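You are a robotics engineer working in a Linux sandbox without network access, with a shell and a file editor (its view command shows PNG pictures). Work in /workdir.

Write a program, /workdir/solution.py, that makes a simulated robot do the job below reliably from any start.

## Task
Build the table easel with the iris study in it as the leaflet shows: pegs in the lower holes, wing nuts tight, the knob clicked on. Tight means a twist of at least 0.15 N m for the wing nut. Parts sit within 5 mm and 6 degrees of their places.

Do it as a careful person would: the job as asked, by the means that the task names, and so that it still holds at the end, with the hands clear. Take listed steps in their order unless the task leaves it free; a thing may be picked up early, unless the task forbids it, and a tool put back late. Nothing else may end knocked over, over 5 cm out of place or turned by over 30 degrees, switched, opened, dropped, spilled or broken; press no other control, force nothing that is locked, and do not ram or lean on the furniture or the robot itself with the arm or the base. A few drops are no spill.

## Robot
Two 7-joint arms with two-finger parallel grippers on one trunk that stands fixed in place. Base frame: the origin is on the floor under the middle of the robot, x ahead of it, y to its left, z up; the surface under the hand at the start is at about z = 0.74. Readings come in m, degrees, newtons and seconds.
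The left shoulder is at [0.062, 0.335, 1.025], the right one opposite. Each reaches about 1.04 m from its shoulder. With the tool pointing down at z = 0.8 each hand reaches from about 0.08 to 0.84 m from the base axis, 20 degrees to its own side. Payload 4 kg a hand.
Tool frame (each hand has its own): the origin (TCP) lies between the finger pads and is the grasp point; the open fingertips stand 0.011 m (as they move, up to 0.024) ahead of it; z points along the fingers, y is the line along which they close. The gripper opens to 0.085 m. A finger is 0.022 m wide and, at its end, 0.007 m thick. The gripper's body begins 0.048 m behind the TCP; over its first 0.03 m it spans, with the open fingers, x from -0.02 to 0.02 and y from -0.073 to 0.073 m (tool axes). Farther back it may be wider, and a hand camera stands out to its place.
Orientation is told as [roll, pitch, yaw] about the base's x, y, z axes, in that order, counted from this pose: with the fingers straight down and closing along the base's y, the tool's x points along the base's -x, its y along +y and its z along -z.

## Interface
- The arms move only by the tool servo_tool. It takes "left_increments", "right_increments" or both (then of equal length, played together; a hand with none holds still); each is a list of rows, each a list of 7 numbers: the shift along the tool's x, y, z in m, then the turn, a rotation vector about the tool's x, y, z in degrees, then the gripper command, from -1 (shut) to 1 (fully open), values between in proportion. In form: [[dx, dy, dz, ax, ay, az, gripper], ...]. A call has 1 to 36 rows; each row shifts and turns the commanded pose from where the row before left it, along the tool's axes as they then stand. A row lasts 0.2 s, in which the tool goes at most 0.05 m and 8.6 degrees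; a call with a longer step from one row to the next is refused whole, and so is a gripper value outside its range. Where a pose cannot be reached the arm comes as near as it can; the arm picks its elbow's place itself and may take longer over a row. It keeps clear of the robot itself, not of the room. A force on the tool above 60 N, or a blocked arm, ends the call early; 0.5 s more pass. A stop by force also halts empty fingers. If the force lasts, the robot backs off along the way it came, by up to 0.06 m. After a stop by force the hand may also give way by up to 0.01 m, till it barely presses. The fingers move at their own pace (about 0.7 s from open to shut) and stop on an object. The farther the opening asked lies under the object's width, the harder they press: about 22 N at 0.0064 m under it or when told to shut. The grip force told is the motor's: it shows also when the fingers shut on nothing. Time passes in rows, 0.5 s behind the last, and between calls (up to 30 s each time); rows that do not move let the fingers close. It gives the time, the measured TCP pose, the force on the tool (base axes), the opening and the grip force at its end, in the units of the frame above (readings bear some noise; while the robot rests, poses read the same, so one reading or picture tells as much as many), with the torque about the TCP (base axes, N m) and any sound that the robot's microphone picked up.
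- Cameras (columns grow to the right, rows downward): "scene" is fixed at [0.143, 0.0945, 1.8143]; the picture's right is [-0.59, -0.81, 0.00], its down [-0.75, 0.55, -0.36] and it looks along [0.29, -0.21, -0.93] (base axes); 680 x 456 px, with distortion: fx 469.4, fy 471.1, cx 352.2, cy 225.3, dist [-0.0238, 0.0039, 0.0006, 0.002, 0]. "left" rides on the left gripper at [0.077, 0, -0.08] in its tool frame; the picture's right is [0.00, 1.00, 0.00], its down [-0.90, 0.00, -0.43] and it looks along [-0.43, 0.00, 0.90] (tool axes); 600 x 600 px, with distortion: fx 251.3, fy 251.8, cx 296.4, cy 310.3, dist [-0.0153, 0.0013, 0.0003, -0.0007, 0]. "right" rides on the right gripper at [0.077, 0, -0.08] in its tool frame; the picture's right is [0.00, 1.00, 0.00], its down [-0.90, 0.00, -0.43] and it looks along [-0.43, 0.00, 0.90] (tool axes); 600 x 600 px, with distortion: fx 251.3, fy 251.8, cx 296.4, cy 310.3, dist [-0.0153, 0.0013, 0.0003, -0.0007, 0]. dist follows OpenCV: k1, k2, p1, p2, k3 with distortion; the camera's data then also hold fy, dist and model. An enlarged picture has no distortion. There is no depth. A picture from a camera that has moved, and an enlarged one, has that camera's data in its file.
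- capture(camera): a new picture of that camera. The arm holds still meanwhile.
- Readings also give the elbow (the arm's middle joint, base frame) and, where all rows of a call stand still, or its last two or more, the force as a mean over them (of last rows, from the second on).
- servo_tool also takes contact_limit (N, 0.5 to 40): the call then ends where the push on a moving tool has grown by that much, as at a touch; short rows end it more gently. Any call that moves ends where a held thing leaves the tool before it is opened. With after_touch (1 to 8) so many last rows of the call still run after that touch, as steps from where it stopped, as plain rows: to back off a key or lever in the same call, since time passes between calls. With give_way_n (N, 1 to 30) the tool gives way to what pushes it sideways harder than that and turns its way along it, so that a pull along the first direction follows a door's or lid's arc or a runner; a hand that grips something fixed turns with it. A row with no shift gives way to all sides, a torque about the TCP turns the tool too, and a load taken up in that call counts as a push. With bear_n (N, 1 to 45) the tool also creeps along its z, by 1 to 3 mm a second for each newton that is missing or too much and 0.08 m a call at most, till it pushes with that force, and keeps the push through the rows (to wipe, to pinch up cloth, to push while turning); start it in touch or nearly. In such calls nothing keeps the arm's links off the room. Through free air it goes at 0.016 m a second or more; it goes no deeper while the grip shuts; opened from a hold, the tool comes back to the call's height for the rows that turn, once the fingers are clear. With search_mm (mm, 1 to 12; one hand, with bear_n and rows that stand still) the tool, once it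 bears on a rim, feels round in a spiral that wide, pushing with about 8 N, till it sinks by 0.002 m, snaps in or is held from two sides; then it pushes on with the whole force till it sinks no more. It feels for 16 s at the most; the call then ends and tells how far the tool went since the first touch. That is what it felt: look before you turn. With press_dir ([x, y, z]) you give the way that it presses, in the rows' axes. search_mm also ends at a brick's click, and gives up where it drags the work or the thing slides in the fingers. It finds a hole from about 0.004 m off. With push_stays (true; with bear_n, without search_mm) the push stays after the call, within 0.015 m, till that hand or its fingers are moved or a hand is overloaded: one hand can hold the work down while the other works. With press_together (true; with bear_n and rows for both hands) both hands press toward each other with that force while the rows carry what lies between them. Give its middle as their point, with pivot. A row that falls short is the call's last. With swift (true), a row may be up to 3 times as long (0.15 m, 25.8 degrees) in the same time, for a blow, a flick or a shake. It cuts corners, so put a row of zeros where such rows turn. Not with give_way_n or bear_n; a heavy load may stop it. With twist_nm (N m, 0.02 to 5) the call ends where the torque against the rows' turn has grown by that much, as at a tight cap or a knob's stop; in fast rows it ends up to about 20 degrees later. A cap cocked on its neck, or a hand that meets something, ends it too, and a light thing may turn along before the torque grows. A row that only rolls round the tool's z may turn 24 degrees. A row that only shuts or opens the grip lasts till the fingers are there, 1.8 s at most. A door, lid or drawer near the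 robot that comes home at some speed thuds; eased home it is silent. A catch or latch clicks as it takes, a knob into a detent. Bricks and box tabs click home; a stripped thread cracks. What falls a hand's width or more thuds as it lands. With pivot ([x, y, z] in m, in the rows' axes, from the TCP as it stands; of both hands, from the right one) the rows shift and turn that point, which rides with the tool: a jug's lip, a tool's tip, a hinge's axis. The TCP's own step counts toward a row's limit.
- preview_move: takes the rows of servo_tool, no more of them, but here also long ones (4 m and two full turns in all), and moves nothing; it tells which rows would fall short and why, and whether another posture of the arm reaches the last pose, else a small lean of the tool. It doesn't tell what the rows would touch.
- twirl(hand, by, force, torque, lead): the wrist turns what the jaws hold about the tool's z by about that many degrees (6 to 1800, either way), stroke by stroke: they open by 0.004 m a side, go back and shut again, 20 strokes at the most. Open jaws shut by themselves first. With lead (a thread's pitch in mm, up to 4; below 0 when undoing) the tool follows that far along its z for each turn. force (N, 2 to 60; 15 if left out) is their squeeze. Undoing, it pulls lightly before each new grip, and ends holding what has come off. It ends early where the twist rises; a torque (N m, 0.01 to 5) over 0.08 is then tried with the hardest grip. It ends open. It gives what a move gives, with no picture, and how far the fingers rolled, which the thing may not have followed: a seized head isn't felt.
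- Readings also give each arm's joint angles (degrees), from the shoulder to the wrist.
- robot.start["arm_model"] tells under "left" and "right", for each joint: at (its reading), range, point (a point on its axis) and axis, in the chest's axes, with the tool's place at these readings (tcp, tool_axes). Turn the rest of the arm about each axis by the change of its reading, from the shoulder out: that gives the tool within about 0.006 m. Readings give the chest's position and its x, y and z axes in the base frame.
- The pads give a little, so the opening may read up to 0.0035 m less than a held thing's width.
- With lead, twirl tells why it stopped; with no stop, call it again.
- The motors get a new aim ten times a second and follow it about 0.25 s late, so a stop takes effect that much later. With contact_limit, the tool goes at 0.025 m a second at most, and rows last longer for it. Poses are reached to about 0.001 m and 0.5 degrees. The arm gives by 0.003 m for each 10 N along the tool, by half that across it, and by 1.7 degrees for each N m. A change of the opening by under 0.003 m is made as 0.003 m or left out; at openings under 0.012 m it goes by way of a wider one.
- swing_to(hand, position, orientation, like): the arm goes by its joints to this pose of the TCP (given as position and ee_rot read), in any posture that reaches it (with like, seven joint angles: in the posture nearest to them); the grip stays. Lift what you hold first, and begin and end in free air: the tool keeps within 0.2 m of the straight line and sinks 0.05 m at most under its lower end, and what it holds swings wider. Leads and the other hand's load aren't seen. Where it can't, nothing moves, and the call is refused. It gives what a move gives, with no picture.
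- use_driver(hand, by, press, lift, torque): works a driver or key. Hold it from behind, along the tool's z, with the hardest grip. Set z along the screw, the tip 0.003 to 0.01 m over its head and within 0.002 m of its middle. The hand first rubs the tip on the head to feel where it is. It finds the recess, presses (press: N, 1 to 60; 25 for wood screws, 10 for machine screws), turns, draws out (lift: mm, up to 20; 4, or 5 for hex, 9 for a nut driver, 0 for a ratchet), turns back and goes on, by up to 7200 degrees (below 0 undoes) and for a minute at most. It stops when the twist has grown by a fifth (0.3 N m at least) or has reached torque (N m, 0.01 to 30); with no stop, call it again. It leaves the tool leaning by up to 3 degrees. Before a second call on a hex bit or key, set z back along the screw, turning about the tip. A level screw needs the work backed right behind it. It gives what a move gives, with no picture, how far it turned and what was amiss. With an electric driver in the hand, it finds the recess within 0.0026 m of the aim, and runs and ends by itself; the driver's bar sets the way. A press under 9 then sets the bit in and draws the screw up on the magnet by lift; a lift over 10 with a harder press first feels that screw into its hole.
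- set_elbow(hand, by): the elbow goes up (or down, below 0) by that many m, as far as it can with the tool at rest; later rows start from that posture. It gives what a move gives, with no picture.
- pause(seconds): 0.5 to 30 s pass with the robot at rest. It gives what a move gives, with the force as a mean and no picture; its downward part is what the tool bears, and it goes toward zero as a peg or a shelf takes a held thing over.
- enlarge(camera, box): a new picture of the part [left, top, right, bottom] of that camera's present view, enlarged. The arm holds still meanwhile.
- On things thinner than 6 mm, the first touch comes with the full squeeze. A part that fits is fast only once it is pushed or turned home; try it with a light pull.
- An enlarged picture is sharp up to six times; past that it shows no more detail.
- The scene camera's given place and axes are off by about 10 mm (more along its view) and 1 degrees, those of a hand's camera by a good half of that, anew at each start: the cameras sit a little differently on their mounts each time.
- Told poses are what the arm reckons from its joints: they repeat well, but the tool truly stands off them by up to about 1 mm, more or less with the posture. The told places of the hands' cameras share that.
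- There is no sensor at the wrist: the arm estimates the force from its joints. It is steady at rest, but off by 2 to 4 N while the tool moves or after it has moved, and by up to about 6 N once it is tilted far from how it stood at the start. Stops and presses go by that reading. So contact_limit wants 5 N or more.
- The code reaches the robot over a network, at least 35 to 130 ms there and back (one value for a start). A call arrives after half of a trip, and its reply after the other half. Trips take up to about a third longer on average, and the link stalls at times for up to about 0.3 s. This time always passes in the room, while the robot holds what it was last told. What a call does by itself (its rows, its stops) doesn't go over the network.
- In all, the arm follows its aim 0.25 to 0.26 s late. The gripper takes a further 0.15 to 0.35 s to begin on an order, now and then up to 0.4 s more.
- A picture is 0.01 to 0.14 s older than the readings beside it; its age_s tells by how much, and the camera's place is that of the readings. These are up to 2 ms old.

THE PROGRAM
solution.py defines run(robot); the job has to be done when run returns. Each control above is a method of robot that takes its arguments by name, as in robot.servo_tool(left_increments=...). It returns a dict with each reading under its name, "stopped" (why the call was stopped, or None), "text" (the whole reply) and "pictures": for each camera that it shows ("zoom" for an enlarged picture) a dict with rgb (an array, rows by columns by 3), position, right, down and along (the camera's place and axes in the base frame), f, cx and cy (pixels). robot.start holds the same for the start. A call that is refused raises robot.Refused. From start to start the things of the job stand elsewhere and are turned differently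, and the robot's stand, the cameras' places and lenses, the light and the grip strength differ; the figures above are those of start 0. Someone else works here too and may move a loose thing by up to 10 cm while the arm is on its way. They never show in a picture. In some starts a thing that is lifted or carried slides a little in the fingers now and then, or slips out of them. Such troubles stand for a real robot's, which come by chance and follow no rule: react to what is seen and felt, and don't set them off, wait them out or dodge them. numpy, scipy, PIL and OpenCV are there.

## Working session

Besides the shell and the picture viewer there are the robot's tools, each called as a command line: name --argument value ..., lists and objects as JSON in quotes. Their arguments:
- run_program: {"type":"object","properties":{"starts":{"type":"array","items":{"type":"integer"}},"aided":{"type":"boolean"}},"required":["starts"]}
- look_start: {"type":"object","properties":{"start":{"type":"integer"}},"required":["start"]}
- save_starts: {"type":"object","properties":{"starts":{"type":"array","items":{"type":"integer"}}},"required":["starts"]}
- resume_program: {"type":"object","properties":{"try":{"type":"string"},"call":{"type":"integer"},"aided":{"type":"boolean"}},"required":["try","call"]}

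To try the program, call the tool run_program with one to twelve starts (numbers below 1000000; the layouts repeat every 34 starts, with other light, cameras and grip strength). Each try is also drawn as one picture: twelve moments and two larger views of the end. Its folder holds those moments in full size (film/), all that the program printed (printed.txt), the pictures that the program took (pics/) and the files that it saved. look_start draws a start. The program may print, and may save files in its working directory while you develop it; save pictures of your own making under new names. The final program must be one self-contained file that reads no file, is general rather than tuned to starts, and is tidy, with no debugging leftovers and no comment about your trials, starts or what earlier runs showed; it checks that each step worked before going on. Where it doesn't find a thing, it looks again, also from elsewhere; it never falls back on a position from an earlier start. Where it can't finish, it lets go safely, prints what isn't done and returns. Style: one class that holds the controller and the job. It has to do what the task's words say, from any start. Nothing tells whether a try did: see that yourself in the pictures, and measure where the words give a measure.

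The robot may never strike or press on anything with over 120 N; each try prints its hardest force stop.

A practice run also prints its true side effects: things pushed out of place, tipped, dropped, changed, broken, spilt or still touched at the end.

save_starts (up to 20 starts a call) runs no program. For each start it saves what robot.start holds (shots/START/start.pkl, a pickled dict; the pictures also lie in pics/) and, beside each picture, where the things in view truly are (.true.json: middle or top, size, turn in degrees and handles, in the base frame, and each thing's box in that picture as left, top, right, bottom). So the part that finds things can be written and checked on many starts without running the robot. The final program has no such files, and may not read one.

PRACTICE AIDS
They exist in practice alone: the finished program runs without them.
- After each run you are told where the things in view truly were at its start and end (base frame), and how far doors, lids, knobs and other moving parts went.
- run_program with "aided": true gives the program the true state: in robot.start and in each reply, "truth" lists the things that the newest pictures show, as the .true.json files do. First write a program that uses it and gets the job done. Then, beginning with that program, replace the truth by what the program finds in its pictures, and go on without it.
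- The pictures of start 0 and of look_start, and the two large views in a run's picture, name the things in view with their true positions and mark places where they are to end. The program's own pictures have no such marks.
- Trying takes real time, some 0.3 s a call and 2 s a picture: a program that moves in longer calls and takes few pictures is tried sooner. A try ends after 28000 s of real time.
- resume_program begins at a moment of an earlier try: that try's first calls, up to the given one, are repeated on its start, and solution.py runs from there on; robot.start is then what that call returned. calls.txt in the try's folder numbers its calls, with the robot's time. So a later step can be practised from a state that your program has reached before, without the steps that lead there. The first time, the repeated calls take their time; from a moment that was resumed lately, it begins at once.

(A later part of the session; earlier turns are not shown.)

run_program --starts '[88,89,90,91,92,93,94,95,96,97,98,99]'

```text
start 88: the program ran to its end; ended at 1569 s after 845 calls; force stops 0; side effects: none; picture: runs/054_start88/film.png
truly, at the start (base frame, m): weighted easel sole middle [0.589, 0.077, 0.754], turned 87.0 degrees; easel foot middle [0.491, 0.17, 0.766], turned -35.0 degrees; easel upright middle [0.457, 0.243, 0.749], turned -44.0 degrees; ledge peg middle [0.495, -0.013, 0.747], turned -76.0 degrees; easel foot middle [0.742, -0.014, 0.766], turned 136.0 degrees; easel upright middle [0.78, -0.057, 0.749], turned -49.0 degrees; ledge peg middle [0.508, -0.078, 0.747], turned -58.0 degrees; picture ledge middle [0.854, -0.164, 0.748], turned -86.0 degrees; top rail middle [0.671, -0.204, 0.746], turned -23.0 degrees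; easel mast middle [0.429, 0.269, 0.752], turned -138.0 degrees; iris study middle [0.685, 0.214, 0.819], turned -55.0 degrees; picture clamp middle [0.25, 0.149, 0.749], turned 180.0 degrees; brush trough middle [0.391, 0.303, 0.748], turned 42.0 degrees; wing nut middle [0.738, 0.126, 0.746], turned 35.0 degrees; wing nut middle [0.444, -0.047, 0.746], turned -123.0 degrees; mast knob middle [0.414, 0.082, 0.748], turned 166.0 degrees
truly, at the end (base frame, m): weighted easel sole middle [0.538, 0.127, 0.754], turned 119.0 degrees; easel foot middle [0.5, 0.185, 0.766], turned -61.0 degrees; easel upright middle [0.504, 0.188, 0.852], turned -63.0 degrees; ledge peg middle [0.495, 0.183, 0.81], turned -62.0 degrees; easel foot middle [0.567, 0.063, 0.766], turned -61.0 degrees; easel upright middle [0.572, 0.066, 0.852], turned -63.0 degrees; picture ledge middle [0.528, 0.121, 0.824], turned -61.0 degrees; top rail middle [0.538, 0.126, 0.936], turned -60.0 degrees; easel mast middle [0.538, 0.127, 0.877], turned -61.0 degrees; iris study middle [0.52, 0.116, 0.895], turned -61.0 degrees; picture clamp middle [0.529, 0.121, 0.972], turned -61.0 degrees; brush trough middle [0.48, 0.095, 0.768], turned 119.0 degrees; wing nut middle [0.572, 0.066, 0.951], turned -18.0 degrees; wing nut middle [0.504, 0.188, 0.951], turned 106.0 degrees; mast knob middle [0.539, 0.127, 1.004], turned -113.0 degrees
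rough'] 8.98 0.83 F [ 0.7  0.1 15.3] [23.3 28.7  0.5 70.2 -0.2 80.2 37.1] time: 1453.6
[1456 #805]   easel 588 0.89 [ 0.44 -0.09  0.01  1.28]
[1456 #805]   above knob [62.    0.85] 257.67 [  0.65   0.33   0.56 -26.34] true 
[1456 #805] PUSHER 8 ('right', 0.036, 5.2, '(0.531,0.039,0.832) tilt 75 dir 74 camup -0.0') cpu 0.41
[1469 #806]     swing 3 left [23. 29.  0. 65. -0. 86. 37.] -> [ -15.    2.    0.   92.    0.   86. -150.] off [ 5. -0.  6.  0. -0. -0.  1.] 
[1473 #807]     swing 2 right [-28.   3. -14.  91.   1.  86. 129.] -> [-25.  33. -29. 108.  32.  24. 118.] off [ 0. -0.  1. -0. -1. -0.  1.] 
[1476 #808]     swing 1 right [-25.  33. -29. 108.  31.  24. 119.] -> [-24.  48. -37. 116.  47.  -7. 113.] off [ 0. -0.  0. -0.  0. -0. -0.] 
[1478 #809]     swing 1 right [-24.  48. -36. 116.  48.  -7. 112.] -> [-23.  63. -45. 125.  63. -38. 106.] off [ 0. -1.  1. -0.  0. -1. -1.] 
[1479 #811]   easel 614 0.71 [ 0.58  0.48 -0.42 -1.28]
[1486 #815]   easel 636 0.76 [ 0.1   1.84 -0.6   0.76]
[1486 #815]   pushed; easel moved [ 0.67  2.32 -1.02] 0.03
[1486 #815] PUSHER 8 None cpu 0.42
[1486 #815] PUSHER 6 ('right', 0.085, 4.7, '(0.470,0.179,0.851) tilt 75 dir 74 camup -0.0') cpu 0.43
[1491 #817]   easel 498 0.63 [ 0.21 -0.86  0.45  6.06]
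[1491 #817]   easel 504 0.65 [ 0.01 -0.05  0.04 -0.2 ]
[1500 #821]   easel 515 0.77 [ 0.01  1.34 -0.76 -8.86]
[1500 #821]   pushed; easel moved [ 0.19  1.02 -0.28] 0.17
With 16 parts in place: the peg is not home.
[1500 #821] REVIEW
[1507 #823]     swing 2 right [ -7.  38. -60. 122.  31. -29. 102.] -> [-21.  21. -40. 107.  16.  29. 115.] off [-1.  0. -2. -0.  2.  0. -2.] 
[1511 #824]     swing 2 right [-22.  21. -42. 106.  18.  29. 114.] -> [-34.   3. -20.  91.   1.  86. 129.] off [-1.  0. -1. -0. -0.  0. -0.] 
[1518 #829]   easel 1322 0.85 [-1.56 -1.44  0.52 -3.41 -0.76 -1.4  -0.36 -3.3   0.36  1.9 ]
[1518 #829] PUSHER 8 ('right', 0.036, 5.2, '(0.532,0.040,0.832) tilt 75 dir 74 camup -0.0') cpu 0.42
[1538 #833]   easel 618 0.8 [ 1.2   1.37 -1.3   2.21]
[1546 #837]   easel 640 0.8 [-0.33  0.32 -0.49  2.75]
[1546 #837]   pushed; easel moved [ 0.91  2.15 -1.79] 0.28
[1546 #837] PUSHER 8 None cpu 0.45
[1546 #837] PUSHER 6 ('right', 0.085, 4.3, '(0.471,0.180,0.851) tilt 75 dir 74 camup -0.0') cpu 0.48
[1550 #839]   easel 498 0.76 [ 0.58 -0.44  0.01  3.12]
[1557 #843]   easel 504 0.8 [-0.07  0.25 -0.13 -2.08]
[1557 #843]   pushed; easel moved [ 0.51 -0.17 -0.12] 0.06
The easel is built.
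[1569 #845] END cpu 266.86 wall 2712.49 MB 340

start 89: the program ran to its end; ended at 1265 s after 714 calls; force stops 0; side effects: none; picture: runs/054_start89/film.png
truly, at the start (base frame, m): weighted easel sole middle [0.665, -0.061, 0.754], turned -48.0 degrees; easel foot middle [0.54, 0.035, 0.766], turned -45.0 degrees; easel upright middle [0.506, 0.073, 0.749], turned -46.0 degrees; ledge peg middle [0.451, -0.12, 0.747], turned -77.0 degrees; easel foot middle [0.75, -0.228, 0.766], turned -50.0 degrees; easel upright middle [0.808, -0.234, 0.749], turned -45.0 degrees; ledge peg middle [0.545, -0.194, 0.747], turned -12.0 degrees; picture ledge middle [0.88, -0.343, 0.748], turned -46.0 degrees; top rail middle [0.699, -0.341, 0.746], turned -46.0 degrees; easel mast middle [0.475, 0.107, 0.752], turned -139.0 degrees; iris study middle [0.729, 0.011, 0.819], turned -33.0 degrees; picture clamp middle [0.656, -0.196, 0.749], turned 48.0 degrees; brush trough middle [0.437, 0.136, 0.748], turned 45.0 degrees; wing nut middle [0.531, -0.05, 0.746], turned 3.0 degrees; wing nut middle [0.628, -0.364, 0.746], turned 95.0 degrees; mast knob middle [0.34, -0.012, 0.748], turned 95.0 degrees
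truly, at the end (base frame, m): weighted easel sole middle [0.561, -0.051, 0.754], turned -62.0 degrees; easel foot middle [0.524, 0.009, 0.766], turned -63.0 degrees; easel upright middle [0.529, 0.011, 0.852], turned -64.0 degrees; easel foot middle [0.589, -0.115, 0.766], turned -63.0 degrees; easel upright middle [0.594, -0.112, 0.852], turned -65.0 degrees; ledge peg middle [0.519, 0.007, 0.809], turned -62.0 degrees; picture ledge middle [0.552, -0.056, 0.824], turned -62.0 degrees; top rail middle [0.562, -0.051, 0.936], turned -61.0 degrees; easel mast middle [0.562, -0.051, 0.877], turned -62.0 degrees; iris study middle [0.543, -0.061, 0.895], turned -62.0 degrees; picture clamp middle [0.552, -0.056, 0.972], turned -62.0 degrees; brush trough middle [0.503, -0.08, 0.768], turned 118.0 degrees; wing nut middle [0.529, 0.011, 0.951], turned 142.0 degrees; wing nut middle [0.594, -0.112, 0.951], turned 151.0 degrees; mast knob middle [0.562, -0.051, 1.004], turned 58.0 degrees
[1204 #684]   seated True knob [51.    0.69] [-0.77 -0.48  0.99] [0.02 0.46 1.35] true 
[1205 #686]   easel 592 0.91 [ 0.04 -0.09  0.22  0.51]
[1205 #686]   above knob [63.    0.76] 258.2 [ 0.65 -0.01  1.22  1.83] true 
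[1213 #691]     OFF ['advance', 'advance', 'click_on', 'run_through'] 3.53 0.22 F [-1.   0.6  5.7] [ 35.2  37.9  13.8  54.5  -8.4  88.4 -83.8] time: 1213.2
[1214 #692]     OFF ['advance', 'advance', 'click_on', 'run_through'] 4.87 0.28 F [-0.5  0.7  7.7] [ 35.3  37.8  13.8  54.7  -8.4  88.1 -83.8] time: 1214.4
[1216 #693]     OFF ['advance', 'advance', 'click_on', 'run_through'] 6.26 0.37 F [-0.2 -0.4 10.1] [ 35.4  37.6  13.8  55.   -8.4  87.8 -83.9] time: 1215.6
[1217 #694]     OFF ['advance', 'advance', 'click_on', 'run_through'] 7.74 0.44 F [-0.3  0.1 10.7] [ 35.3  37.7  13.8  54.9  -8.4  87.8 -83.8] time: 1216.8
[1218 #695]     OFF ['advance', 'advance', 'click_on', 'run_through'] 9.09 0.54 F [-0.2 -0.3 13.1] [ 35.4  37.5  13.8  55.2  -8.4  87.5 -83.9] time: 1218.0
[1219 #696]     OFF ['advance', 'advance', 'click_on', 'run_through'] 10.58 0.63 F [-0.5  0.3 14.7] [ 35.3  37.5  13.8  55.4  -8.4  87.4 -83.8] time: 1219.1
[1220 #697]     call servo_tool ['advance', 'click_on', 'run_through'] F [ 0.  -1.  16.1] None ['heard: snap'] []
[1220 #697]     OFF ['advance', 'advance', 'click_on', 'run_through'] 10.98 0.73 F [ 0.  -1.  16.1] [ 35.4  37.4  13.8  55.6  -8.3  87.1 -83.8] time: 1220.3
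[1223 #700]   easel 597 0.77 [-0.17  0.47 -0.02  5.88]
[1223 #700]   above knob [64.    0.84] 257.93 [ 0.78  0.55 -0.27  2.25] true 
[1223 #700] PUSHER 8 ('right', 0.036, 4.5, '(0.553,-0.138,0.832) tilt 75 dir 73 camup 0.0') cpu 0.44
[1232 #702]   easel 608 0.76 [ 0.49  0.87 -0.84 -3.  ]
[1240 #706]   easel 620 0.85 [ 0.08 -0.2  -0.17  1.55]
[1240 #706]   pushed; easel moved [ 0.55  0.63 -1.  ] 0.08
[1240 #706] PUSHER 8 None cpu 0.42
[1240 #706] PUSHER 6 ('right', 0.085, 4.6, '(0.494,0.004,0.851) tilt 75 dir 73 camup 0.0') cpu 0.48
[1244 #708]   easel 467 0.69 [ 0.62  4.09 -0.04 -0.97]
[1252 #712]   easel 481 0.76 [-0.46  0.64 -0.19  0.72]
[1252 #712]   pushed; easel moved [ 0.16 -0.28 -0.22] 0.01
[1260 #713]     swing 2 right [   6.   58.    3.  133. -114.   81.  -81.] -> [-50.  36. -39. 112. -50.  85.  17.] off [ 1. -0.  2.  0. -0.  1.  0.] 
[1265 #714]     swing 2 right [-49.  35. -37. 112. -51.  85.  18.] -> [-105.   13.  -80.   90.   13.   88.  115.] off [ 1. -1.  2. -0. -1. -0.  1.] 
The easel is built.
[1265 #714] END cpu 194.34 wall 2169.94 MB 333

start 90: the program ran to its end; ended at 1397 s after 788 calls; force stops 0; side effects: none; picture: runs/054_start90/film.png
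truly, at the start (base frame, m): weighted easel sole middle [0.643, -0.099, 0.754], turned -45.0 degrees; easel foot middle [0.808, -0.094, 0.766], turned -1.0 degrees; easel upright middle [0.541, 0.091, 0.749], turned -45.0 degrees; ledge peg middle [0.572, -0.229, 0.747], turned -28.0 degrees; easel foot middle [0.946, -0.248, 0.766], turned -133.0 degrees; easel upright middle [0.821, -0.214, 0.749], turned -47.0 degrees; ledge peg middle [0.711, -0.272, 0.747], turned -41.0 degrees; picture ledge middle [0.809, -0.415, 0.748], turned -158.0 degrees; top rail middle [0.634, -0.177, 0.746], turned 140.0 degrees; easel mast middle [0.536, 0.161, 0.752], turned -133.0 degrees; iris study middle [0.653, 0.082, 0.819], turned -32.0 degrees; picture clamp middle [0.398, -0.009, 0.749], turned 126.0 degrees; brush trough middle [0.417, 0.115, 0.748], turned 41.0 degrees; wing nut middle [0.466, -0.034, 0.746], turned -72.0 degrees; wing nut middle [0.686, -0.025, 0.746], turned -25.0 degrees; mast knob middle [0.335, -0.082, 0.748], turned -158.0 degrees
truly, at the end (base frame, m): weighted easel sole middle [0.586, -0.099, 0.754], turned -30.0 degrees; easel foot middle [0.523, -0.068, 0.766], turned -30.0 degrees; easel upright middle [0.526, -0.064, 0.852], turned -31.0 degrees; easel foot middle [0.644, -0.138, 0.766], turned -31.0 degrees; easel upright middle [0.647, -0.134, 0.852], turned -32.0 degrees; ledge peg middle [0.52, -0.073, 0.809], turned -29.0 degrees; picture ledge middle [0.581, -0.108, 0.824], turned -30.0 degrees; top rail middle [0.586, -0.098, 0.936], turned 150.0 degrees; easel mast middle [0.586, -0.098, 0.877], turned -30.0 degrees; iris study middle [0.577, -0.116, 0.895], turned -30.0 degrees; picture clamp middle [0.582, -0.108, 0.972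], turned -30.0 degrees; brush trough middle [0.553, -0.156, 0.768], turned -30.0 degrees; wing nut middle [0.526, -0.064, 0.951], turned -160.0 degrees; wing nut middle [0.647, -0.134, 0.951], turned 15.0 degrees; mast knob middle [0.587, -0.097, 1.004], turned 122.0 degrees
l changed by as muc [] []
[1332 #752]   push drive left 5.48 F [ 0.2 -0.3  1.6]
[1332 #753]   meas drive off [0.47 0.51 3.56] [ 0.27 -0.02 -0.21] part [58.    0.86] mates [24.    0.83] F [ 0.2 -0.3  1.6]
[1335 #756]   seated True knob [51.   0.8] [-0.52  1.96  1.23] [-0.17  0.08  0.1 ] true 
[1337 #758]   easel 618 0.9 [-0.14  0.03 -0.02 -0.48]
[1337 #758]   above knob [64.   0.8] 258.46 [ 0.53  0.05  1.24 20.87] true 
[1345 #763]     OFF ['advance', 'advance', 'click_on', 'run_through'] 3.56 0.2 F [0.9 0.2 3.4] [ 28.1  38.8  10.2  52.6  -6.4  89.1 -49.8] time: 1344.7
[1348 #766]     OFF ['advance', 'advance', 'click_on', 'run_through'] 4.22 0.22 F [ 0.2 -0.4  9. ] [ 28.1  38.6  10.2  53.   -6.4  88.7 -49.8] time: 1348.3
[1350 #767]     OFF ['advance', 'advance', 'click_on', 'run_through'] 5.64 0.36 F [ 0.3 -0.6 11.7] [ 28.1  38.5  10.2  53.1  -6.4  88.5 -49.8] time: 1349.5
[1351 #768]     OFF ['advance', 'advance', 'click_on', 'run_through'] 7.12 0.45 F [ 0.2 -0.4 13. ] [ 28.1  38.4  10.2  53.3  -6.4  88.3 -49.7] time: 1350.6
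[1352 #769]     call servo_tool ['advance', 'click_on', 'run_through'] F [ 0.2  0.2 15.4] None ['heard: snap'] []
[1352 #769]     OFF ['advance', 'advance', 'click_on', 'run_through'] 7.72 0.45 F [ 0.2  0.2 15.4] [ 28.1  38.4  10.1  53.6  -6.4  88.  -49.7] time: 1351.8
[1353 #770]     OFF ['advance', 'advance', 'click_on', 'run_through'] 3.6 0.17 F [ 0.1 -1.4 -1.5] [ 27.9  38.8  10.2  48.5  -6.3  93.3 -50.1] time: 1353.2
[1355 #772]   easel 619 0.89 [-0.18  0.24 -0.13 -0.94]
[1355 #772]   above knob [64.    0.89] 258.86 [ 0.38 -0.28  0.39 34.13] true 
[1355 #772] PUSHER 8 ('right', 0.036, 3.1, '(0.625,-0.172,0.831) tilt 75 dir 60 camup 0.0') cpu 0.43
[1362 #774]     swing 2 right [ 27.  41.  10.  34.  -7. 106. -51.] -> [ -6.  33.  -7.  69. -42.  85. -99.] off [ 0. -0.  0.  1. -0. -0.  0.] 
[1365 #775]     swing 2 right [ -6.  33.  -6.  69. -42.  85. -98.] -> [ -38.   25.  -24.  104.  -77.   64. -146.] off [ 1. -0.  2.  0. -1.  1.  0.] 
[1367 #777]   easel 1028 0.67 [ 1.45 -0.35  0.18 -1.33]
[1375 #781]   easel 1022 0.69 [-0.13  4.87 -0.01 -0.14]
[1375 #781]   pushed; easel moved [ 1.31 -0.59  0.17] 0.08
[1375 #781] PUSHER 8 ('right', 0.036, 2.7, '(0.499,-0.101,0.832) tilt 75 dir 75 camup 0.0') cpu 0.36
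[1379 #783]   easel 666 0.7 [-0.03 -1.27  0.41 -1.  ]
[1387 #787]   easel 688 0.75 [-0.16  1.17 -0.48  1.28]
[1387 #787]   pushed; easel moved [-0.19 -0.18 -0.08] 0.02
The easel is built.
[1397 #788] END cpu 230.84 wall 2564.11 MB 319

start 91: the program ran to its end; ended at 1585 s after 852 calls; force stops 0; side effects: none; picture: runs/054_start91/film.png
truly, at the start (base frame, m): weighted easel sole middle [0.671, -0.032, 0.754], turned -54.0 degrees; easel foot middle [0.532, 0.054, 0.766], turned 129.0 degrees; easel upright middle [0.53, 0.148, 0.749], turned -50.0 degrees; ledge peg middle [0.443, -0.078, 0.747], turned -20.0 degrees; easel foot middle [0.824, 0.009, 0.766], turned 70.0 degrees; easel upright middle [0.741, -0.176, 0.749], turned -56.0 degrees; ledge peg middle [0.609, -0.082, 0.747], turned -41.0 degrees; picture ledge middle [0.904, -0.197, 0.748], turned 19.0 degrees; top rail middle [0.644, -0.312, 0.746], turned 120.0 degrees; easel mast middle [0.399, 0.093, 0.752], turned -132.0 degrees; iris study middle [0.691, 0.112, 0.819], turned -24.0 degrees; picture clamp middle [0.535, -0.107, 0.749], turned 168.0 degrees; brush trough middle [0.422, 0.188, 0.748], turned 48.0 degrees; wing nut middle [0.438, 0.048, 0.746], turned 12.0 degrees; wing nut middle [0.77, -0.27, 0.746], turned -66.0 degrees; mast knob middle [0.369, -0.028, 0.748], turned 140.0 degrees
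truly, at the end (base frame, m): weighted easel sole middle [0.59, -0.096, 0.754], turned -48.0 degrees; easel foot middle [0.54, -0.047, 0.766], turned -48.0 degrees; easel upright middle [0.544, -0.044, 0.852], turned -49.0 degrees; ledge peg middle [0.629, -0.155, 0.809], turned -47.0 degrees; easel foot middle [0.634, -0.151, 0.766], turned -49.0 degrees; easel upright middle [0.637, -0.148, 0.852], turned -50.0 degrees; ledge peg middle [0.536, -0.051, 0.81], turned -49.0 degrees; picture ledge middle [0.582, -0.103, 0.824], turned -48.0 degrees; top rail middle [0.591, -0.095, 0.936], turned 132.0 degrees; easel mast middle [0.591, -0.095, 0.877], turned -48.0 degrees; iris study middle [0.576, -0.109, 0.895], turned -48.0 degrees; picture clamp middle [0.584, -0.103, 0.972], turned -48.0 degrees; brush trough middle [0.542, -0.139, 0.768], turned -48.0 degrees; wing nut middle [0.544, -0.044, 0.951], turned -179.0 degrees; wing nut middle [0.637, -0.148, 0.951], turned 102.0 degrees; mast knob middle [0.592, -0.094, 1.004], turned 85.0 degrees
 #822]   easel 586 0.87 [-0.16 -0.19  0.14  0.14]
[1516 #822]   above knob [63.    0.89] 258.54 [-0.72 -0.01  1.31 -0.79] true 
[1526 #828]     OFF ['advance', 'advance', 'click_on', 'run_through'] 4.03 0.41 F [-2.4 -1.1  7.9] [ 16.   40.7 -19.5  51.   12.8  89.7 104.2] time: 1525.6
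[1527 #829]     OFF ['advance', 'advance', 'click_on', 'run_through'] 5.53 0.41 F [-2.5 -1.2  9.3] [ 16.   40.7 -19.5  51.1  12.8  89.6 104.1] time: 1526.8
[1528 #830]     OFF ['advance', 'advance', 'click_on', 'run_through'] 6.95 0.47 F [-2.7 -1.1 10.6] [ 16.   40.7 -19.5  51.1  12.8  89.5 104.1] time: 1528.1
[1529 #831]     OFF ['advance', 'advance', 'click_on', 'run_through'] 8.36 0.6 F [-2.5 -1.  13.1] [ 16.   40.6 -19.5  51.3  12.8  89.3 104.1] time: 1529.3
[1531 #832]     OFF ['advance', 'advance', 'click_on', 'run_through'] 9.72 0.71 F [-1.9 -1.2 14.2] [ 15.9  40.5 -19.5  51.6  12.9  89.1 104. ] time: 1530.6
[1532 #833]     call servo_tool ['advance', 'click_on', 'run_through'] F [-2.3 -1.2 15.3] None ['heard: snap'] []
[1532 #833]     OFF ['advance', 'advance', 'click_on', 'run_through'] 10.16 0.67 F [-2.3 -1.2 15.3] [ 15.9  40.5 -19.5  51.7  12.8  88.9 104.1] time: 1531.8
[1535 #836]   easel 599 0.85 [-0.08  0.   -0.11  0.32]
[1535 #836]   above knob [63.   0.9] 258.35 [ -0.29  -0.34  -0.19 -18.4 ] true 
[1535 #836] PUSHER 8 ('right', 0.036, 3.9, '(0.604,-0.176,0.832) tilt 75 dir 42 camup -0.0') cpu 0.43
[1543 #837]     swing 2 right [ 17.  41. -19.  46.  13.  95. 104.] -> [-29.  43. -56.  84. -56.  50.   4.] off [ 0. -1.  1.  0. -1.  0.  1.] 
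[1549 #838]     swing 2 right [-29.  42. -55.  84. -57.  51.   5.] -> [ -75.   45.  -93.  123. -124.    6.  -97.] off [-0. -0.  0.  0.  1.  0. -1.] 
[1552 #840]   easel 999 0.65 [ 0.24 -0.13 -0.17  3.02]
[1560 #844]   easel 991 0.66 [-0.18  0.45  0.23 -0.63]
[1560 #844]   pushed; easel moved [0.09 0.46 0.05] 0.14
[1560 #844] PUSHER 8 ('right', 0.036, 3.8, '(0.504,-0.070,0.832) tilt 75 dir 57 camup -0.0') cpu 0.42
[1564 #846]   easel 665 0.67 [ 1.79  1.14 -1.08 -4.32]
[1573 #850]   easel 695 0.74 [ 0.07  0.15  0.12 -9.7 ]
[1573 #850]   pushed; easel moved [ 1.75  2.68 -0.97] 0.8
[1580 #851]     swing 2 right [ -38.   77.  -39.  140. -130.   52.  -42.] -> [-39.  39. -19. 116. -65.  69.  44.] off [-0.  0. -0.  0.  0. -0.  0.] 
[1585 #852]     swing 2 right [-39.  40. -20. 116. -65.  69.  44.] -> [-40.   2.   0.  92.   0.  86. 130.] off [-3.  0. -3. -0.  0.  0. -0.] 
The easel is built.
[1585 #852] END cpu 272.73 wall 2913.71 MB 321

start 92: the program ran to its end; ended at 1597 s after 870 calls; force stops 0; side effects: none; picture: runs/054_start92/film.png
truly, at the start (base frame, m): weighted easel sole middle [0.656, -0.065, 0.754], turned -48.0 degrees; easel foot middle [0.562, 0.055, 0.766], turned -42.0 degrees; easel upright middle [0.543, 0.101, 0.749], turned -45.0 degrees; ledge peg middle [0.54, -0.162, 0.747], turned -28.0 degrees; easel foot middle [0.778, -0.163, 0.766], turned -33.0 degrees; easel upright middle [0.889, -0.155, 0.749], turned -50.0 degrees; ledge peg middle [0.575, -0.224, 0.747], turned -53.0 degrees; picture ledge middle [0.965, -0.27, 0.748], turned -130.0 degrees; top rail middle [0.713, -0.344, 0.746], turned -57.0 degrees; easel mast middle [0.474, 0.099, 0.752], turned -133.0 degrees; iris study middle [0.758, 0.065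, 0.819], turned -40.0 degrees; picture clamp middle [0.465, -0.052, 0.749], turned 115.0 degrees; brush trough middle [0.437, 0.129, 0.748], turned 47.0 degrees; wing nut middle [0.693, -0.016, 0.746], turned -53.0 degrees; wing nut middle [0.607, -0.121, 0.746], turned 157.0 degrees; mast knob middle [0.315, 0.048, 0.748], turned -49.0 degrees
truly, at the end (base frame, m): weighted easel sole middle [0.611, -0.101, 0.754], turned -45.0 degrees; easel foot middle [0.559, -0.054, 0.766], turned -46.0 degrees; easel upright middle [0.562, -0.051, 0.852], turned -47.0 degrees; ledge peg middle [0.652, -0.158, 0.809], turned -45.0 degrees; easel foot middle [0.657, -0.154, 0.766], turned -46.0 degrees; easel upright middle [0.66, -0.15, 0.852], turned -48.0 degrees; ledge peg middle [0.555, -0.058, 0.809], turned -45.0 degrees; picture ledge middle [0.604, -0.108, 0.824], turned -45.0 degrees; top rail middle [0.612, -0.101, 0.936], turned -45.0 degrees; easel mast middle [0.612, -0.1, 0.877], turned -45.0 degrees; iris study middle [0.597, -0.115, 0.896], turned -45.0 degrees; picture clamp middle [0.604, -0.109, 0.973], turned -45.0 degrees; brush trough middle [0.564, -0.146, 0.768], turned -46.0 degrees; wing nut middle [0.66, -0.15, 0.951], turned -103.0 degrees; wing nut middle [0.562, -0.051, 0.951], turned -94.0 degrees; mast knob middle [0.612, -0.1, 1.004], turned -112.0 degrees
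e tool changed by as muc [] []
[1531 #836]     call servo_tool ['push', 'push'] F [-2.  -0.9  2.2] stopped in row 2 (right hand): the force on the tool changed by as muc [] []
[1531 #836]   push drive left 5.5 F [-2.  -0.9  2.2]
[1531 #837]   meas drive off [-0.23 -0.27  3.4 ] [ 0.26 -0.02 -0.15] part [49.    0.82] mates [24.    0.83] F [-2.  -0.9  2.2]
[1534 #840]   seated True knob [43.    0.58] [-1.03 -0.58  0.23] [ 0.3  -0.15  0.8 ] true 
[1536 #842]   easel 652 0.87 [ 0.04 -0.19  0.08 -0.09]
[1536 #842]   above knob [65.    0.85] 258.85 [ 0.44  0.3   2.62 17.06] true 
[1544 #848]     OFF ['advance', 'advance', 'click_on', 'run_through'] 4.23 0.22 F [0.7 1.5 4.2] [ 30.4  42.   20.1  47.7 -13.4  91.8 -60.5] time: 1544.4
[1548 #851]     OFF ['advance', 'advance', 'click_on', 'run_through'] 4.21 0.45 F [ 1.   0.8 11.4] [ 30.5  41.7  20.1  48.5 -13.3  91.  -60.5] time: 1547.9
[1549 #852]     OFF ['advance', 'advance', 'click_on', 'run_through'] 5.45 0.45 F [ 0.5  0.7 12.5] [ 30.5  41.8  20.1  48.3 -13.4  91.  -60.5] time: 1549.0
[1550 #853]     call servo_tool ['advance', 'click_on', 'run_through'] F [ 1.1  0.6 13. ] None ['heard: snap'] []
[1550 #853]     OFF ['advance', 'advance', 'click_on', 'run_through'] 6.4 0.45 F [ 1.1  0.6 13. ] [ 30.5  41.7  20.1  48.7 -13.3  90.7 -60.4] time: 1550.2
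[1552 #854]     OFF ['advance', 'advance', 'click_on', 'run_through'] 4.33 0.08 F [-1.   2.2 -1.9] [ 29.8  42.1  20.   43.7 -13.4  95.8 -61. ] time: 1551.5
[1553 #856]   easel 650 0.73 [0.8  0.89 0.78 8.09]
[1553 #856]   above knob [63.   0.9] 258.6 [  0.65   0.56  -0.25 -16.54] true 
[1553 #856] PUSHER 8 ('right', 0.036, 3.2, '(0.628,-0.181,0.831) tilt 75 dir 45 camup -0.0') cpu 0.39
[1563 #858]   easel 996 0.71 [-1.05 -0.92 -1.46 -2.11]
[1571 #862]   easel 1004 0.73 [ 0.09 -0.11  0.43 -0.83]
[1571 #862]   pushed; easel moved [-0.98 -1.27 -1.03] 0.17
[1571 #862] PUSHER 8 ('right', 0.036, 3.3, '(0.523,-0.079,0.830) tilt 75 dir 60 camup -0.0') cpu 0.39
[1575 #864]   easel 636 0.67 [ 1.04  0.52 -0.63 -4.58]
[1583 #868]   easel 647 0.7 [-0.13  0.39  0.48 -1.01]
[1583 #868]   pushed; easel moved [ 0.86  1.35 -0.15] 0.32
[1591 #869]     swing 2 right [  -2.   64.   10.  136. -115.   92.  -76.] -> [-30.  33.  -5. 114. -57.  89.  27.] off [ 1. -0.  1. -0. -0.  1.  0.] 
[1597 #870]     swing 2 right [-30.  33.  -4. 114. -57.  89.  27.] -> [-59.   3. -20.  91.   1.  86. 129.] off [ 3. -0.  4.  0. -0.  0.  0.] 
The easel is built.
[1597 #870] END cpu 287.27 wall 2805.47 MB 335

start 93: the program ran to its end; ended at 1371 s after 751 calls; force stops 0; side effects: none; picture: runs/054_start93/film.png
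truly, at the start (base frame, m): weighted easel sole middle [0.636, 0.031, 0.754], turned -40.0 degrees; easel foot middle [0.527, 0.142, 0.766], turned -32.0 degrees; easel upright middle [0.473, 0.171, 0.749], turned -45.0 degrees; ledge peg middle [0.453, -0.044, 0.747], turned -45.0 degrees; easel foot middle [0.785, -0.054, 0.766], turned -46.0 degrees; easel upright middle [0.816, -0.098, 0.749], turned -50.0 degrees; ledge peg middle [0.51, -0.159, 0.747], turned -64.0 degrees; picture ledge middle [0.853, -0.266, 0.748], turned -173.0 degrees; top rail middle [0.639, -0.269, 0.746], turned -44.0 degrees; easel mast middle [0.44, 0.203, 0.752], turned -139.0 degrees; iris study middle [0.693, 0.097, 0.819], turned -25.0 degrees; picture clamp middle [0.59, -0.089, 0.749], turned -14.0 degrees; brush trough middle [0.421, 0.255, 0.748], turned 41.0 degrees; wing nut middle [0.522, -0.005, 0.746], turned -73.0 degrees; wing nut middle [0.69, -0.148, 0.746], turned -105.0 degrees; mast knob middle [0.485, -0.07, 0.748], turned 133.0 degrees
truly, at the end (base frame, m): weighted easel sole middle [0.59, -0.023, 0.754], turned -61.0 degrees; easel foot middle [0.551, 0.036, 0.766], turned -61.0 degrees; easel upright middle [0.556, 0.038, 0.852], turned -62.0 degrees; ledge peg middle [0.546, 0.033, 0.809], turned -61.0 degrees; easel foot middle [0.62, -0.086, 0.766], turned -61.0 degrees; easel upright middle [0.624, -0.083, 0.852], turned -63.0 degrees; picture ledge middle [0.58, -0.028, 0.824], turned -61.0 degrees; top rail middle [0.591, -0.022, 0.936], turned -60.0 degrees; easel mast middle [0.591, -0.022, 0.877], turned -61.0 degrees; iris study middle [0.573, -0.032, 0.895], turned -61.0 degrees; picture clamp middle [0.581, -0.027, 0.972], turned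 -61.0 degrees; brush trough middle [0.532, -0.054, 0.768], turned -60.0 degrees; wing nut middle [0.556, 0.038, 0.951], turned 168.0 degrees; wing nut middle [0.624, -0.083, 0.951], turned 166.0 degrees; mast knob middle [0.592, -0.021, 1.004], turned 166.0 degrees
 ['advance', 'advance', 'click_on', 'run_through'] 10.38 0.68 F [-3.2 -1.9 15.9] [ 22.5  47.2 -23.6  39.6  16.9  94.9 142.6] time: 1275.4
[1278 #721]   easel 796 0.69 [-0.19  0.3   0.09 -0.55]
[1278 #721]   above knob [50.    0.94] 257.78 [ 0.6  -0.29 -0.61  8.73] true 
[1278 #721] PUSHER 8 ('left', 0.036, 4.7, '(0.588,-0.111,0.832) tilt 75 dir 15 camup -0.0') cpu 0.5
[1291 #723]     OFF ['push_home', 'bring', 'travel', 'run_through'] 4.14 0.34 F [ 3.6 -2.8 -2.2] [ 53.6  75.5 -35.5  74.2 109.9  99.  129.7] time: 1291.1
[1291 #724]   easel 1133 0.76 [-2.6  -0.33 -2.46 -2.29]
[1295 #725]     OFF ['advance', 'push_home', 'push_home', 'run_through'] 4.53 0.33 F [ 3.2 -3.9 -1.6] [ 50.5  76.5 -33.2  75.3 111.8  95.5 128.1] time: 1295.1
[1297 #726]     OFF ['advance', 'push_home', 'push_home', 'go'] 4.47 0.36 F [ 2.9 -3.4 -3.1] [ 48.4  75.3 -33.7  76.5 112.9  94.8 128.9] time: 1297.0
[1299 #727]     OFF ['advance', 'push_home', 'push_home', 'run_through'] 5.08 0.33 F [ 5.2 -2.9 -4.3] [ 53.5  75.5 -35.8  74.8 109.8  99.3 129.2] time: 1299.0
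[1299 #728]   easel 1152 0.83 [ 0.06  0.61 -0.41 -0.22]
[1299 #728]   pushed; easel moved [-2.56  0.1  -2.87] 0.14
With 16 parts in place: the peg is not home.
[1299 #728] REVIEW
[1318 #734]   easel 1432 0.83 [ 2.17 -0.64  0.05  4.23  0.32 -1.51 -0.27 -5.15 -3.    0.26]
[1318 #734] PUSHER 8 ('left', 0.036, 4.6, '(0.588,-0.111,0.832) tilt 75 dir 15 camup -0.0') cpu 0.41
[1337 #737]   easel 1152 0.8 [-2.14  0.85 -2.94  0.01]
[1343 #739]     OFF ['advance', 'push_home', 'push_home', 'go'] 3.31 0.38 F [ 0.7 -4.6 -3.8] [ 48.9  75.3 -32.2  75.9 112.2  93.9 128.9] time: 1342.7
[1345 #741]   easel 1175 0.84 [-0.27 -0.09 -0.19  0.13]
[1345 #741]   pushed; easel moved [-2.41  0.78 -3.13] 0.01
[1345 #741] PUSHER 8 ('left', 0.036, 4.9, '(0.511,0.023,0.829) tilt 75 dir 45 camup -0.0') cpu 0.42
[1350 #742]     swing 3 left [ 54.  75. -34.  74. 109.  98. 129.] -> [ 60.  58. -22.  76.  73. 109. 127.] off [ 1. -0.  1.  0. -1. -1.  0.] 
[1351 #744]   easel 670 0.83 [ 0.94  0.74  0.17 -2.89]
[1359 #748]   easel 706 0.85 [-0.44  0.48 -0.42 -7.35]
[1359 #748]   pushed; easel moved [ 0.42  2.25 -0.26] 0.59
[1367 #750]     swing 2 left [ 65.  57. -11.  77.  68. 103. 129.] -> [ -8.  35. -46.  83.  40.  95. 122.] off [-0.  0. -0. -0.  0.  0.  0.] 
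[1370 #751]     swing 2 left [ -8.  35. -46.  83.  40.  96. 122.] -> [-80.  13. -80.  90.  13.  88. 115.] off [ 0. -1.  2.  0. -1. -0.  1.] 
The easel is built.
[1370 #751] END cpu 237.95 wall 2448.85 MB 334

start 94: the program ran to its end; ended at 1356 s after 765 calls; force stops 0; side effects: none; picture: runs/054_start94/film.png
truly, at the start (base frame, m): weighted easel sole middle [0.635, -0.109, 0.754], turned 105.0 degrees; easel foot middle [0.498, -0.015, 0.766], turned -51.0 degrees; easel upright middle [0.508, 0.065, 0.749], turned -45.0 degrees; ledge peg middle [0.489, -0.21, 0.747], turned -45.0 degrees; easel foot middle [0.793, -0.167, 0.766], turned -33.0 degrees; easel upright middle [0.833, -0.249, 0.749], turned -53.0 degrees; ledge peg middle [0.552, -0.239, 0.747], turned -39.0 degrees; picture ledge middle [0.942, -0.297, 0.748], turned -120.0 degrees; top rail middle [0.725, -0.372, 0.746], turned 136.0 degrees; easel mast middle [0.505, 0.123, 0.752], turned -131.0 degrees; iris study middle [0.66, 0.086, 0.819], turned -46.0 degrees; picture clamp middle [0.6, -0.353, 0.749], turned 146.0 degrees; brush trough middle [0.417, 0.11, 0.748], turned 47.0 degrees; wing nut middle [0.446, -0.18, 0.746], turned 137.0 degrees; wing nut middle [0.74, -0.067, 0.746], turned -34.0 degrees; mast knob middle [0.326, -0.064, 0.748], turned 20.0 degrees
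truly, at the end (base frame, m): weighted easel sole middle [0.638, -0.109, 0.754], turned 104.0 degrees; easel foot middle [0.617, -0.042, 0.766], turned -77.0 degrees; easel upright middle [0.622, -0.041, 0.852], turned -79.0 degrees; ledge peg middle [0.644, -0.179, 0.81], turned -77.0 degrees; easel foot middle [0.649, -0.178, 0.766], turned -77.0 degrees; easel upright middle [0.654, -0.177, 0.852], turned -79.0 degrees; ledge peg middle [0.611, -0.043, 0.809], turned -76.0 degrees; picture ledge middle [0.627, -0.111, 0.824], turned -77.0 degrees; top rail middle [0.639, -0.108, 0.936], turned 104.0 degrees; easel mast middle [0.639, -0.108, 0.877], turned 104.0 degrees; iris study middle [0.619, -0.114, 0.895], turned -76.0 degrees; picture clamp middle [0.629, -0.11, 0.972], turned -76.0 degrees; brush trough middle [0.574, -0.123, 0.768], turned 104.0 degrees; wing nut middle [0.622, -0.041, 0.951], turned 61.0 degrees; wing nut middle [0.654, -0.177, 0.951], turned -139.0 degrees; mast knob middle [0.64, -0.108, 1.004], turned 30.0 degrees
8  44.7  19.5  92.2 131.3] time: 1291.9
[1292 #734]   seated True knob [44.    0.86] [0.9  1.93 1.5 ] [ 0.66 -0.29 -1.2 ] true 
[1294 #736]   easel 624 0.91 [ 0.65  0.46 -0.35 -0.11]
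[1294 #736]   above knob [53.    0.77] 258.57 [ -0.34  -0.62   1.08 -20.08] true 
[1302 #741]     OFF ['advance', 'advance', 'click_on', 'run_through'] 3.43 0.1 F [ 2.6 -0.4  4.6] [ 15.8  48.5 -17.2  35.4  13.   97.2 109.3] time: 1302.1
[1303 #742]     OFF ['advance', 'advance', 'click_on', 'run_through'] 4.75 0.22 F [ 2.3 -0.5  7. ] [ 15.8  48.4 -17.2  35.6  13.   97.  109.2] time: 1303.3
[1304 #743]     OFF ['advance', 'advance', 'click_on', 'run_through'] 6.3 0.28 F [ 2.2 -0.1  8.5] [ 15.8  48.4 -17.2  35.6  13.   96.9 109.2] time: 1304.4
[1306 #744]     OFF ['advance', 'advance', 'click_on', 'run_through'] 7.68 0.36 F [ 2.  -0.3 10.9] [ 15.8  48.2 -17.2  36.   13.   96.5 109.2] time: 1305.6
[1307 #745]     OFF ['advance', 'advance', 'click_on', 'run_through'] 9.04 0.5 F [ 2.7  0.  11.6] [ 15.7  48.  -17.3  36.4  12.9  96.2 109.1] time: 1306.8
[1308 #746]     OFF ['advance', 'advance', 'click_on', 'run_through'] 10.56 0.5 F [ 2.2 -0.2 13.1] [ 15.7  48.1 -17.2  36.3  13.   96.2 109.1] time: 1307.9
[1309 #747]     call servo_tool ['advance', 'click_on', 'run_through'] F [ 2.1  0.6 14.4] None ['heard: snap'] []
[1309 #747]     OFF ['advance', 'advance', 'click_on', 'run_through'] 11.14 0.54 F [ 2.1  0.6 14.4] [ 15.6  48.  -17.3  36.7  12.9  95.9 109.1] time: 1309.1
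[1312 #750]   easel 630 0.87 [-0.1  -0.15  0.19  0.58]
[1312 #750]   above knob [52.    0.88] 258.57 [-0.7  -0.09  0.    4.51] true 
[1312 #750] PUSHER 8 ('left', 0.036, 4.2, '(0.613,-0.193,0.832) tilt 75 dir -1 camup 0.0') cpu 0.42
[1318 #751]     swing 2 right [ 17.  50. -17.  28.  13. 103. 110.] -> [-44.  31. -48.  59.  13.  96. 113.] off [ 1. -0.  2. -0. -1.  0.  1.] 
[1321 #752]     swing 2 right [-43.  31. -46.  59.  12.  96. 114.] -> [-105.   13.  -80.   90.   13.   88.  115.] off [ 0. -1.  1. -0. -1. -0.  1.] 
[1328 #754]   easel 1174 0.76 [-0.78 -1.77 -0.28  0.48]
[1336 #758]   easel 1172 0.82 [-0.16 -0.1   0.3   0.35]
[1336 #758]   pushed; easel moved [-0.93 -1.8   0.02] 0.05
[1336 #758] PUSHER 8 ('left', 0.036, 4.3, '(0.575,-0.045,0.832) tilt 75 dir 29 camup 0.0') cpu 0.43
[1341 #760]   easel 742 0.73 [ 0.89  0.96 -0.81  0.42]
[1349 #764]   easel 747 0.75 [-0.09 -0.56  0.33 -4.28]
[1349 #764]   pushed; easel moved [ 0.76  0.85 -0.48] 0.22
The easel is built.
[1356 #765] END cpu 230.15 wall 2465.78 MB 320

start 95: the program ran to its end; ended at 1362 s after 790 calls; force stops 0; side effects: easel nut0 on the floor; picture: runs/054_start95/film.png
truly, at the start (base frame, m): weighted easel sole middle [0.636, -0.12, 0.754], turned -44.0 degrees; easel foot middle [0.545, 0.025, 0.766], turned -50.0 degrees; easel upright middle [0.485, 0.039, 0.749], turned -46.0 degrees; ledge peg middle [0.481, -0.076, 0.747], turned -66.0 degrees; easel foot middle [0.776, -0.2, 0.766], turned -42.0 degrees; easel upright middle [0.808, -0.234, 0.749], turned -45.0 degrees; ledge peg middle [0.573, -0.165, 0.747], turned -47.0 degrees; picture ledge middle [0.864, -0.286, 0.748], turned -147.0 degrees; top rail middle [0.785, -0.417, 0.746], turned 132.0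 degrees; easel mast middle [0.485, 0.088, 0.752], turned -136.0 degrees; iris study middle [0.642, -0.009, 0.819], turned -51.0 degrees; picture clamp middle [0.679, -0.33, 0.749], turned 39.0 degrees; brush trough middle [0.498, 0.179, 0.748], turned -129.0 degrees; wing nut middle [0.539, -0.217, 0.746], turned 160.0 degrees; wing nut middle [0.764, -0.121, 0.746], turned 145.0 degrees; mast knob middle [0.517, -0.163, 0.748], turned 149.0 degrees
truly, at the end (base frame, m): weighted easel sole middle [0.634, -0.201, 0.754], turned -45.0 degrees; easel foot middle [0.681, -0.254, 0.766], turned -45.0 degrees; easel upright middle [0.585, -0.152, 0.853], turned -46.0 degrees; easel foot middle [0.581, -0.156, 0.766], turned -46.0 degrees; easel upright middle [0.684, -0.251, 0.852], turned -45.0 degrees; picture ledge middle [0.627, -0.209, 0.824], turned -45.0 degrees; top rail middle [0.635, -0.202, 0.936], turned 136.0 degrees; easel mast middle [0.485, 0.088, 0.752], turned -136.0 degrees; iris study middle [0.642, -0.009, 0.819], turned -51.0 degrees; picture clamp middle [0.461, -0.14, 0.749], turned 80.0 degrees; brush trough middle [0.587, -0.248, 0.768], turned 135.0 degrees; wing nut middle [0.585, -0.152, 0.951], turned -12.0 degrees; mast knob middle [0.517, -0.163, 0.748], turned 149.0 degrees
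0]   detect right 0.66 [] cpu 0.23
[1245 #732]   detect right 0.66 [] cpu 0.29
[1248 #734]   detect right 0.66 [] cpu 0.23
[1251 #736]   detect right 0.66 [] cpu 0.24
[1254 #738]   detect right 0.66 [] cpu 0.32
[1254 #738]   LOSE mast advance
[1254 #738]   LOSE study advance
[1254 #738]   LOSE clamp advance
[1254 #738]   LOSE knob advance
With 11 parts in place: the nut is not to be found.
[1254 #738] REVIEW
[1260 #742]   easel 1406 0.78 [-0.91  0.95  0.42 -1.73 -0.12  1.34  0.67  3.69 -3.06 -0.22]
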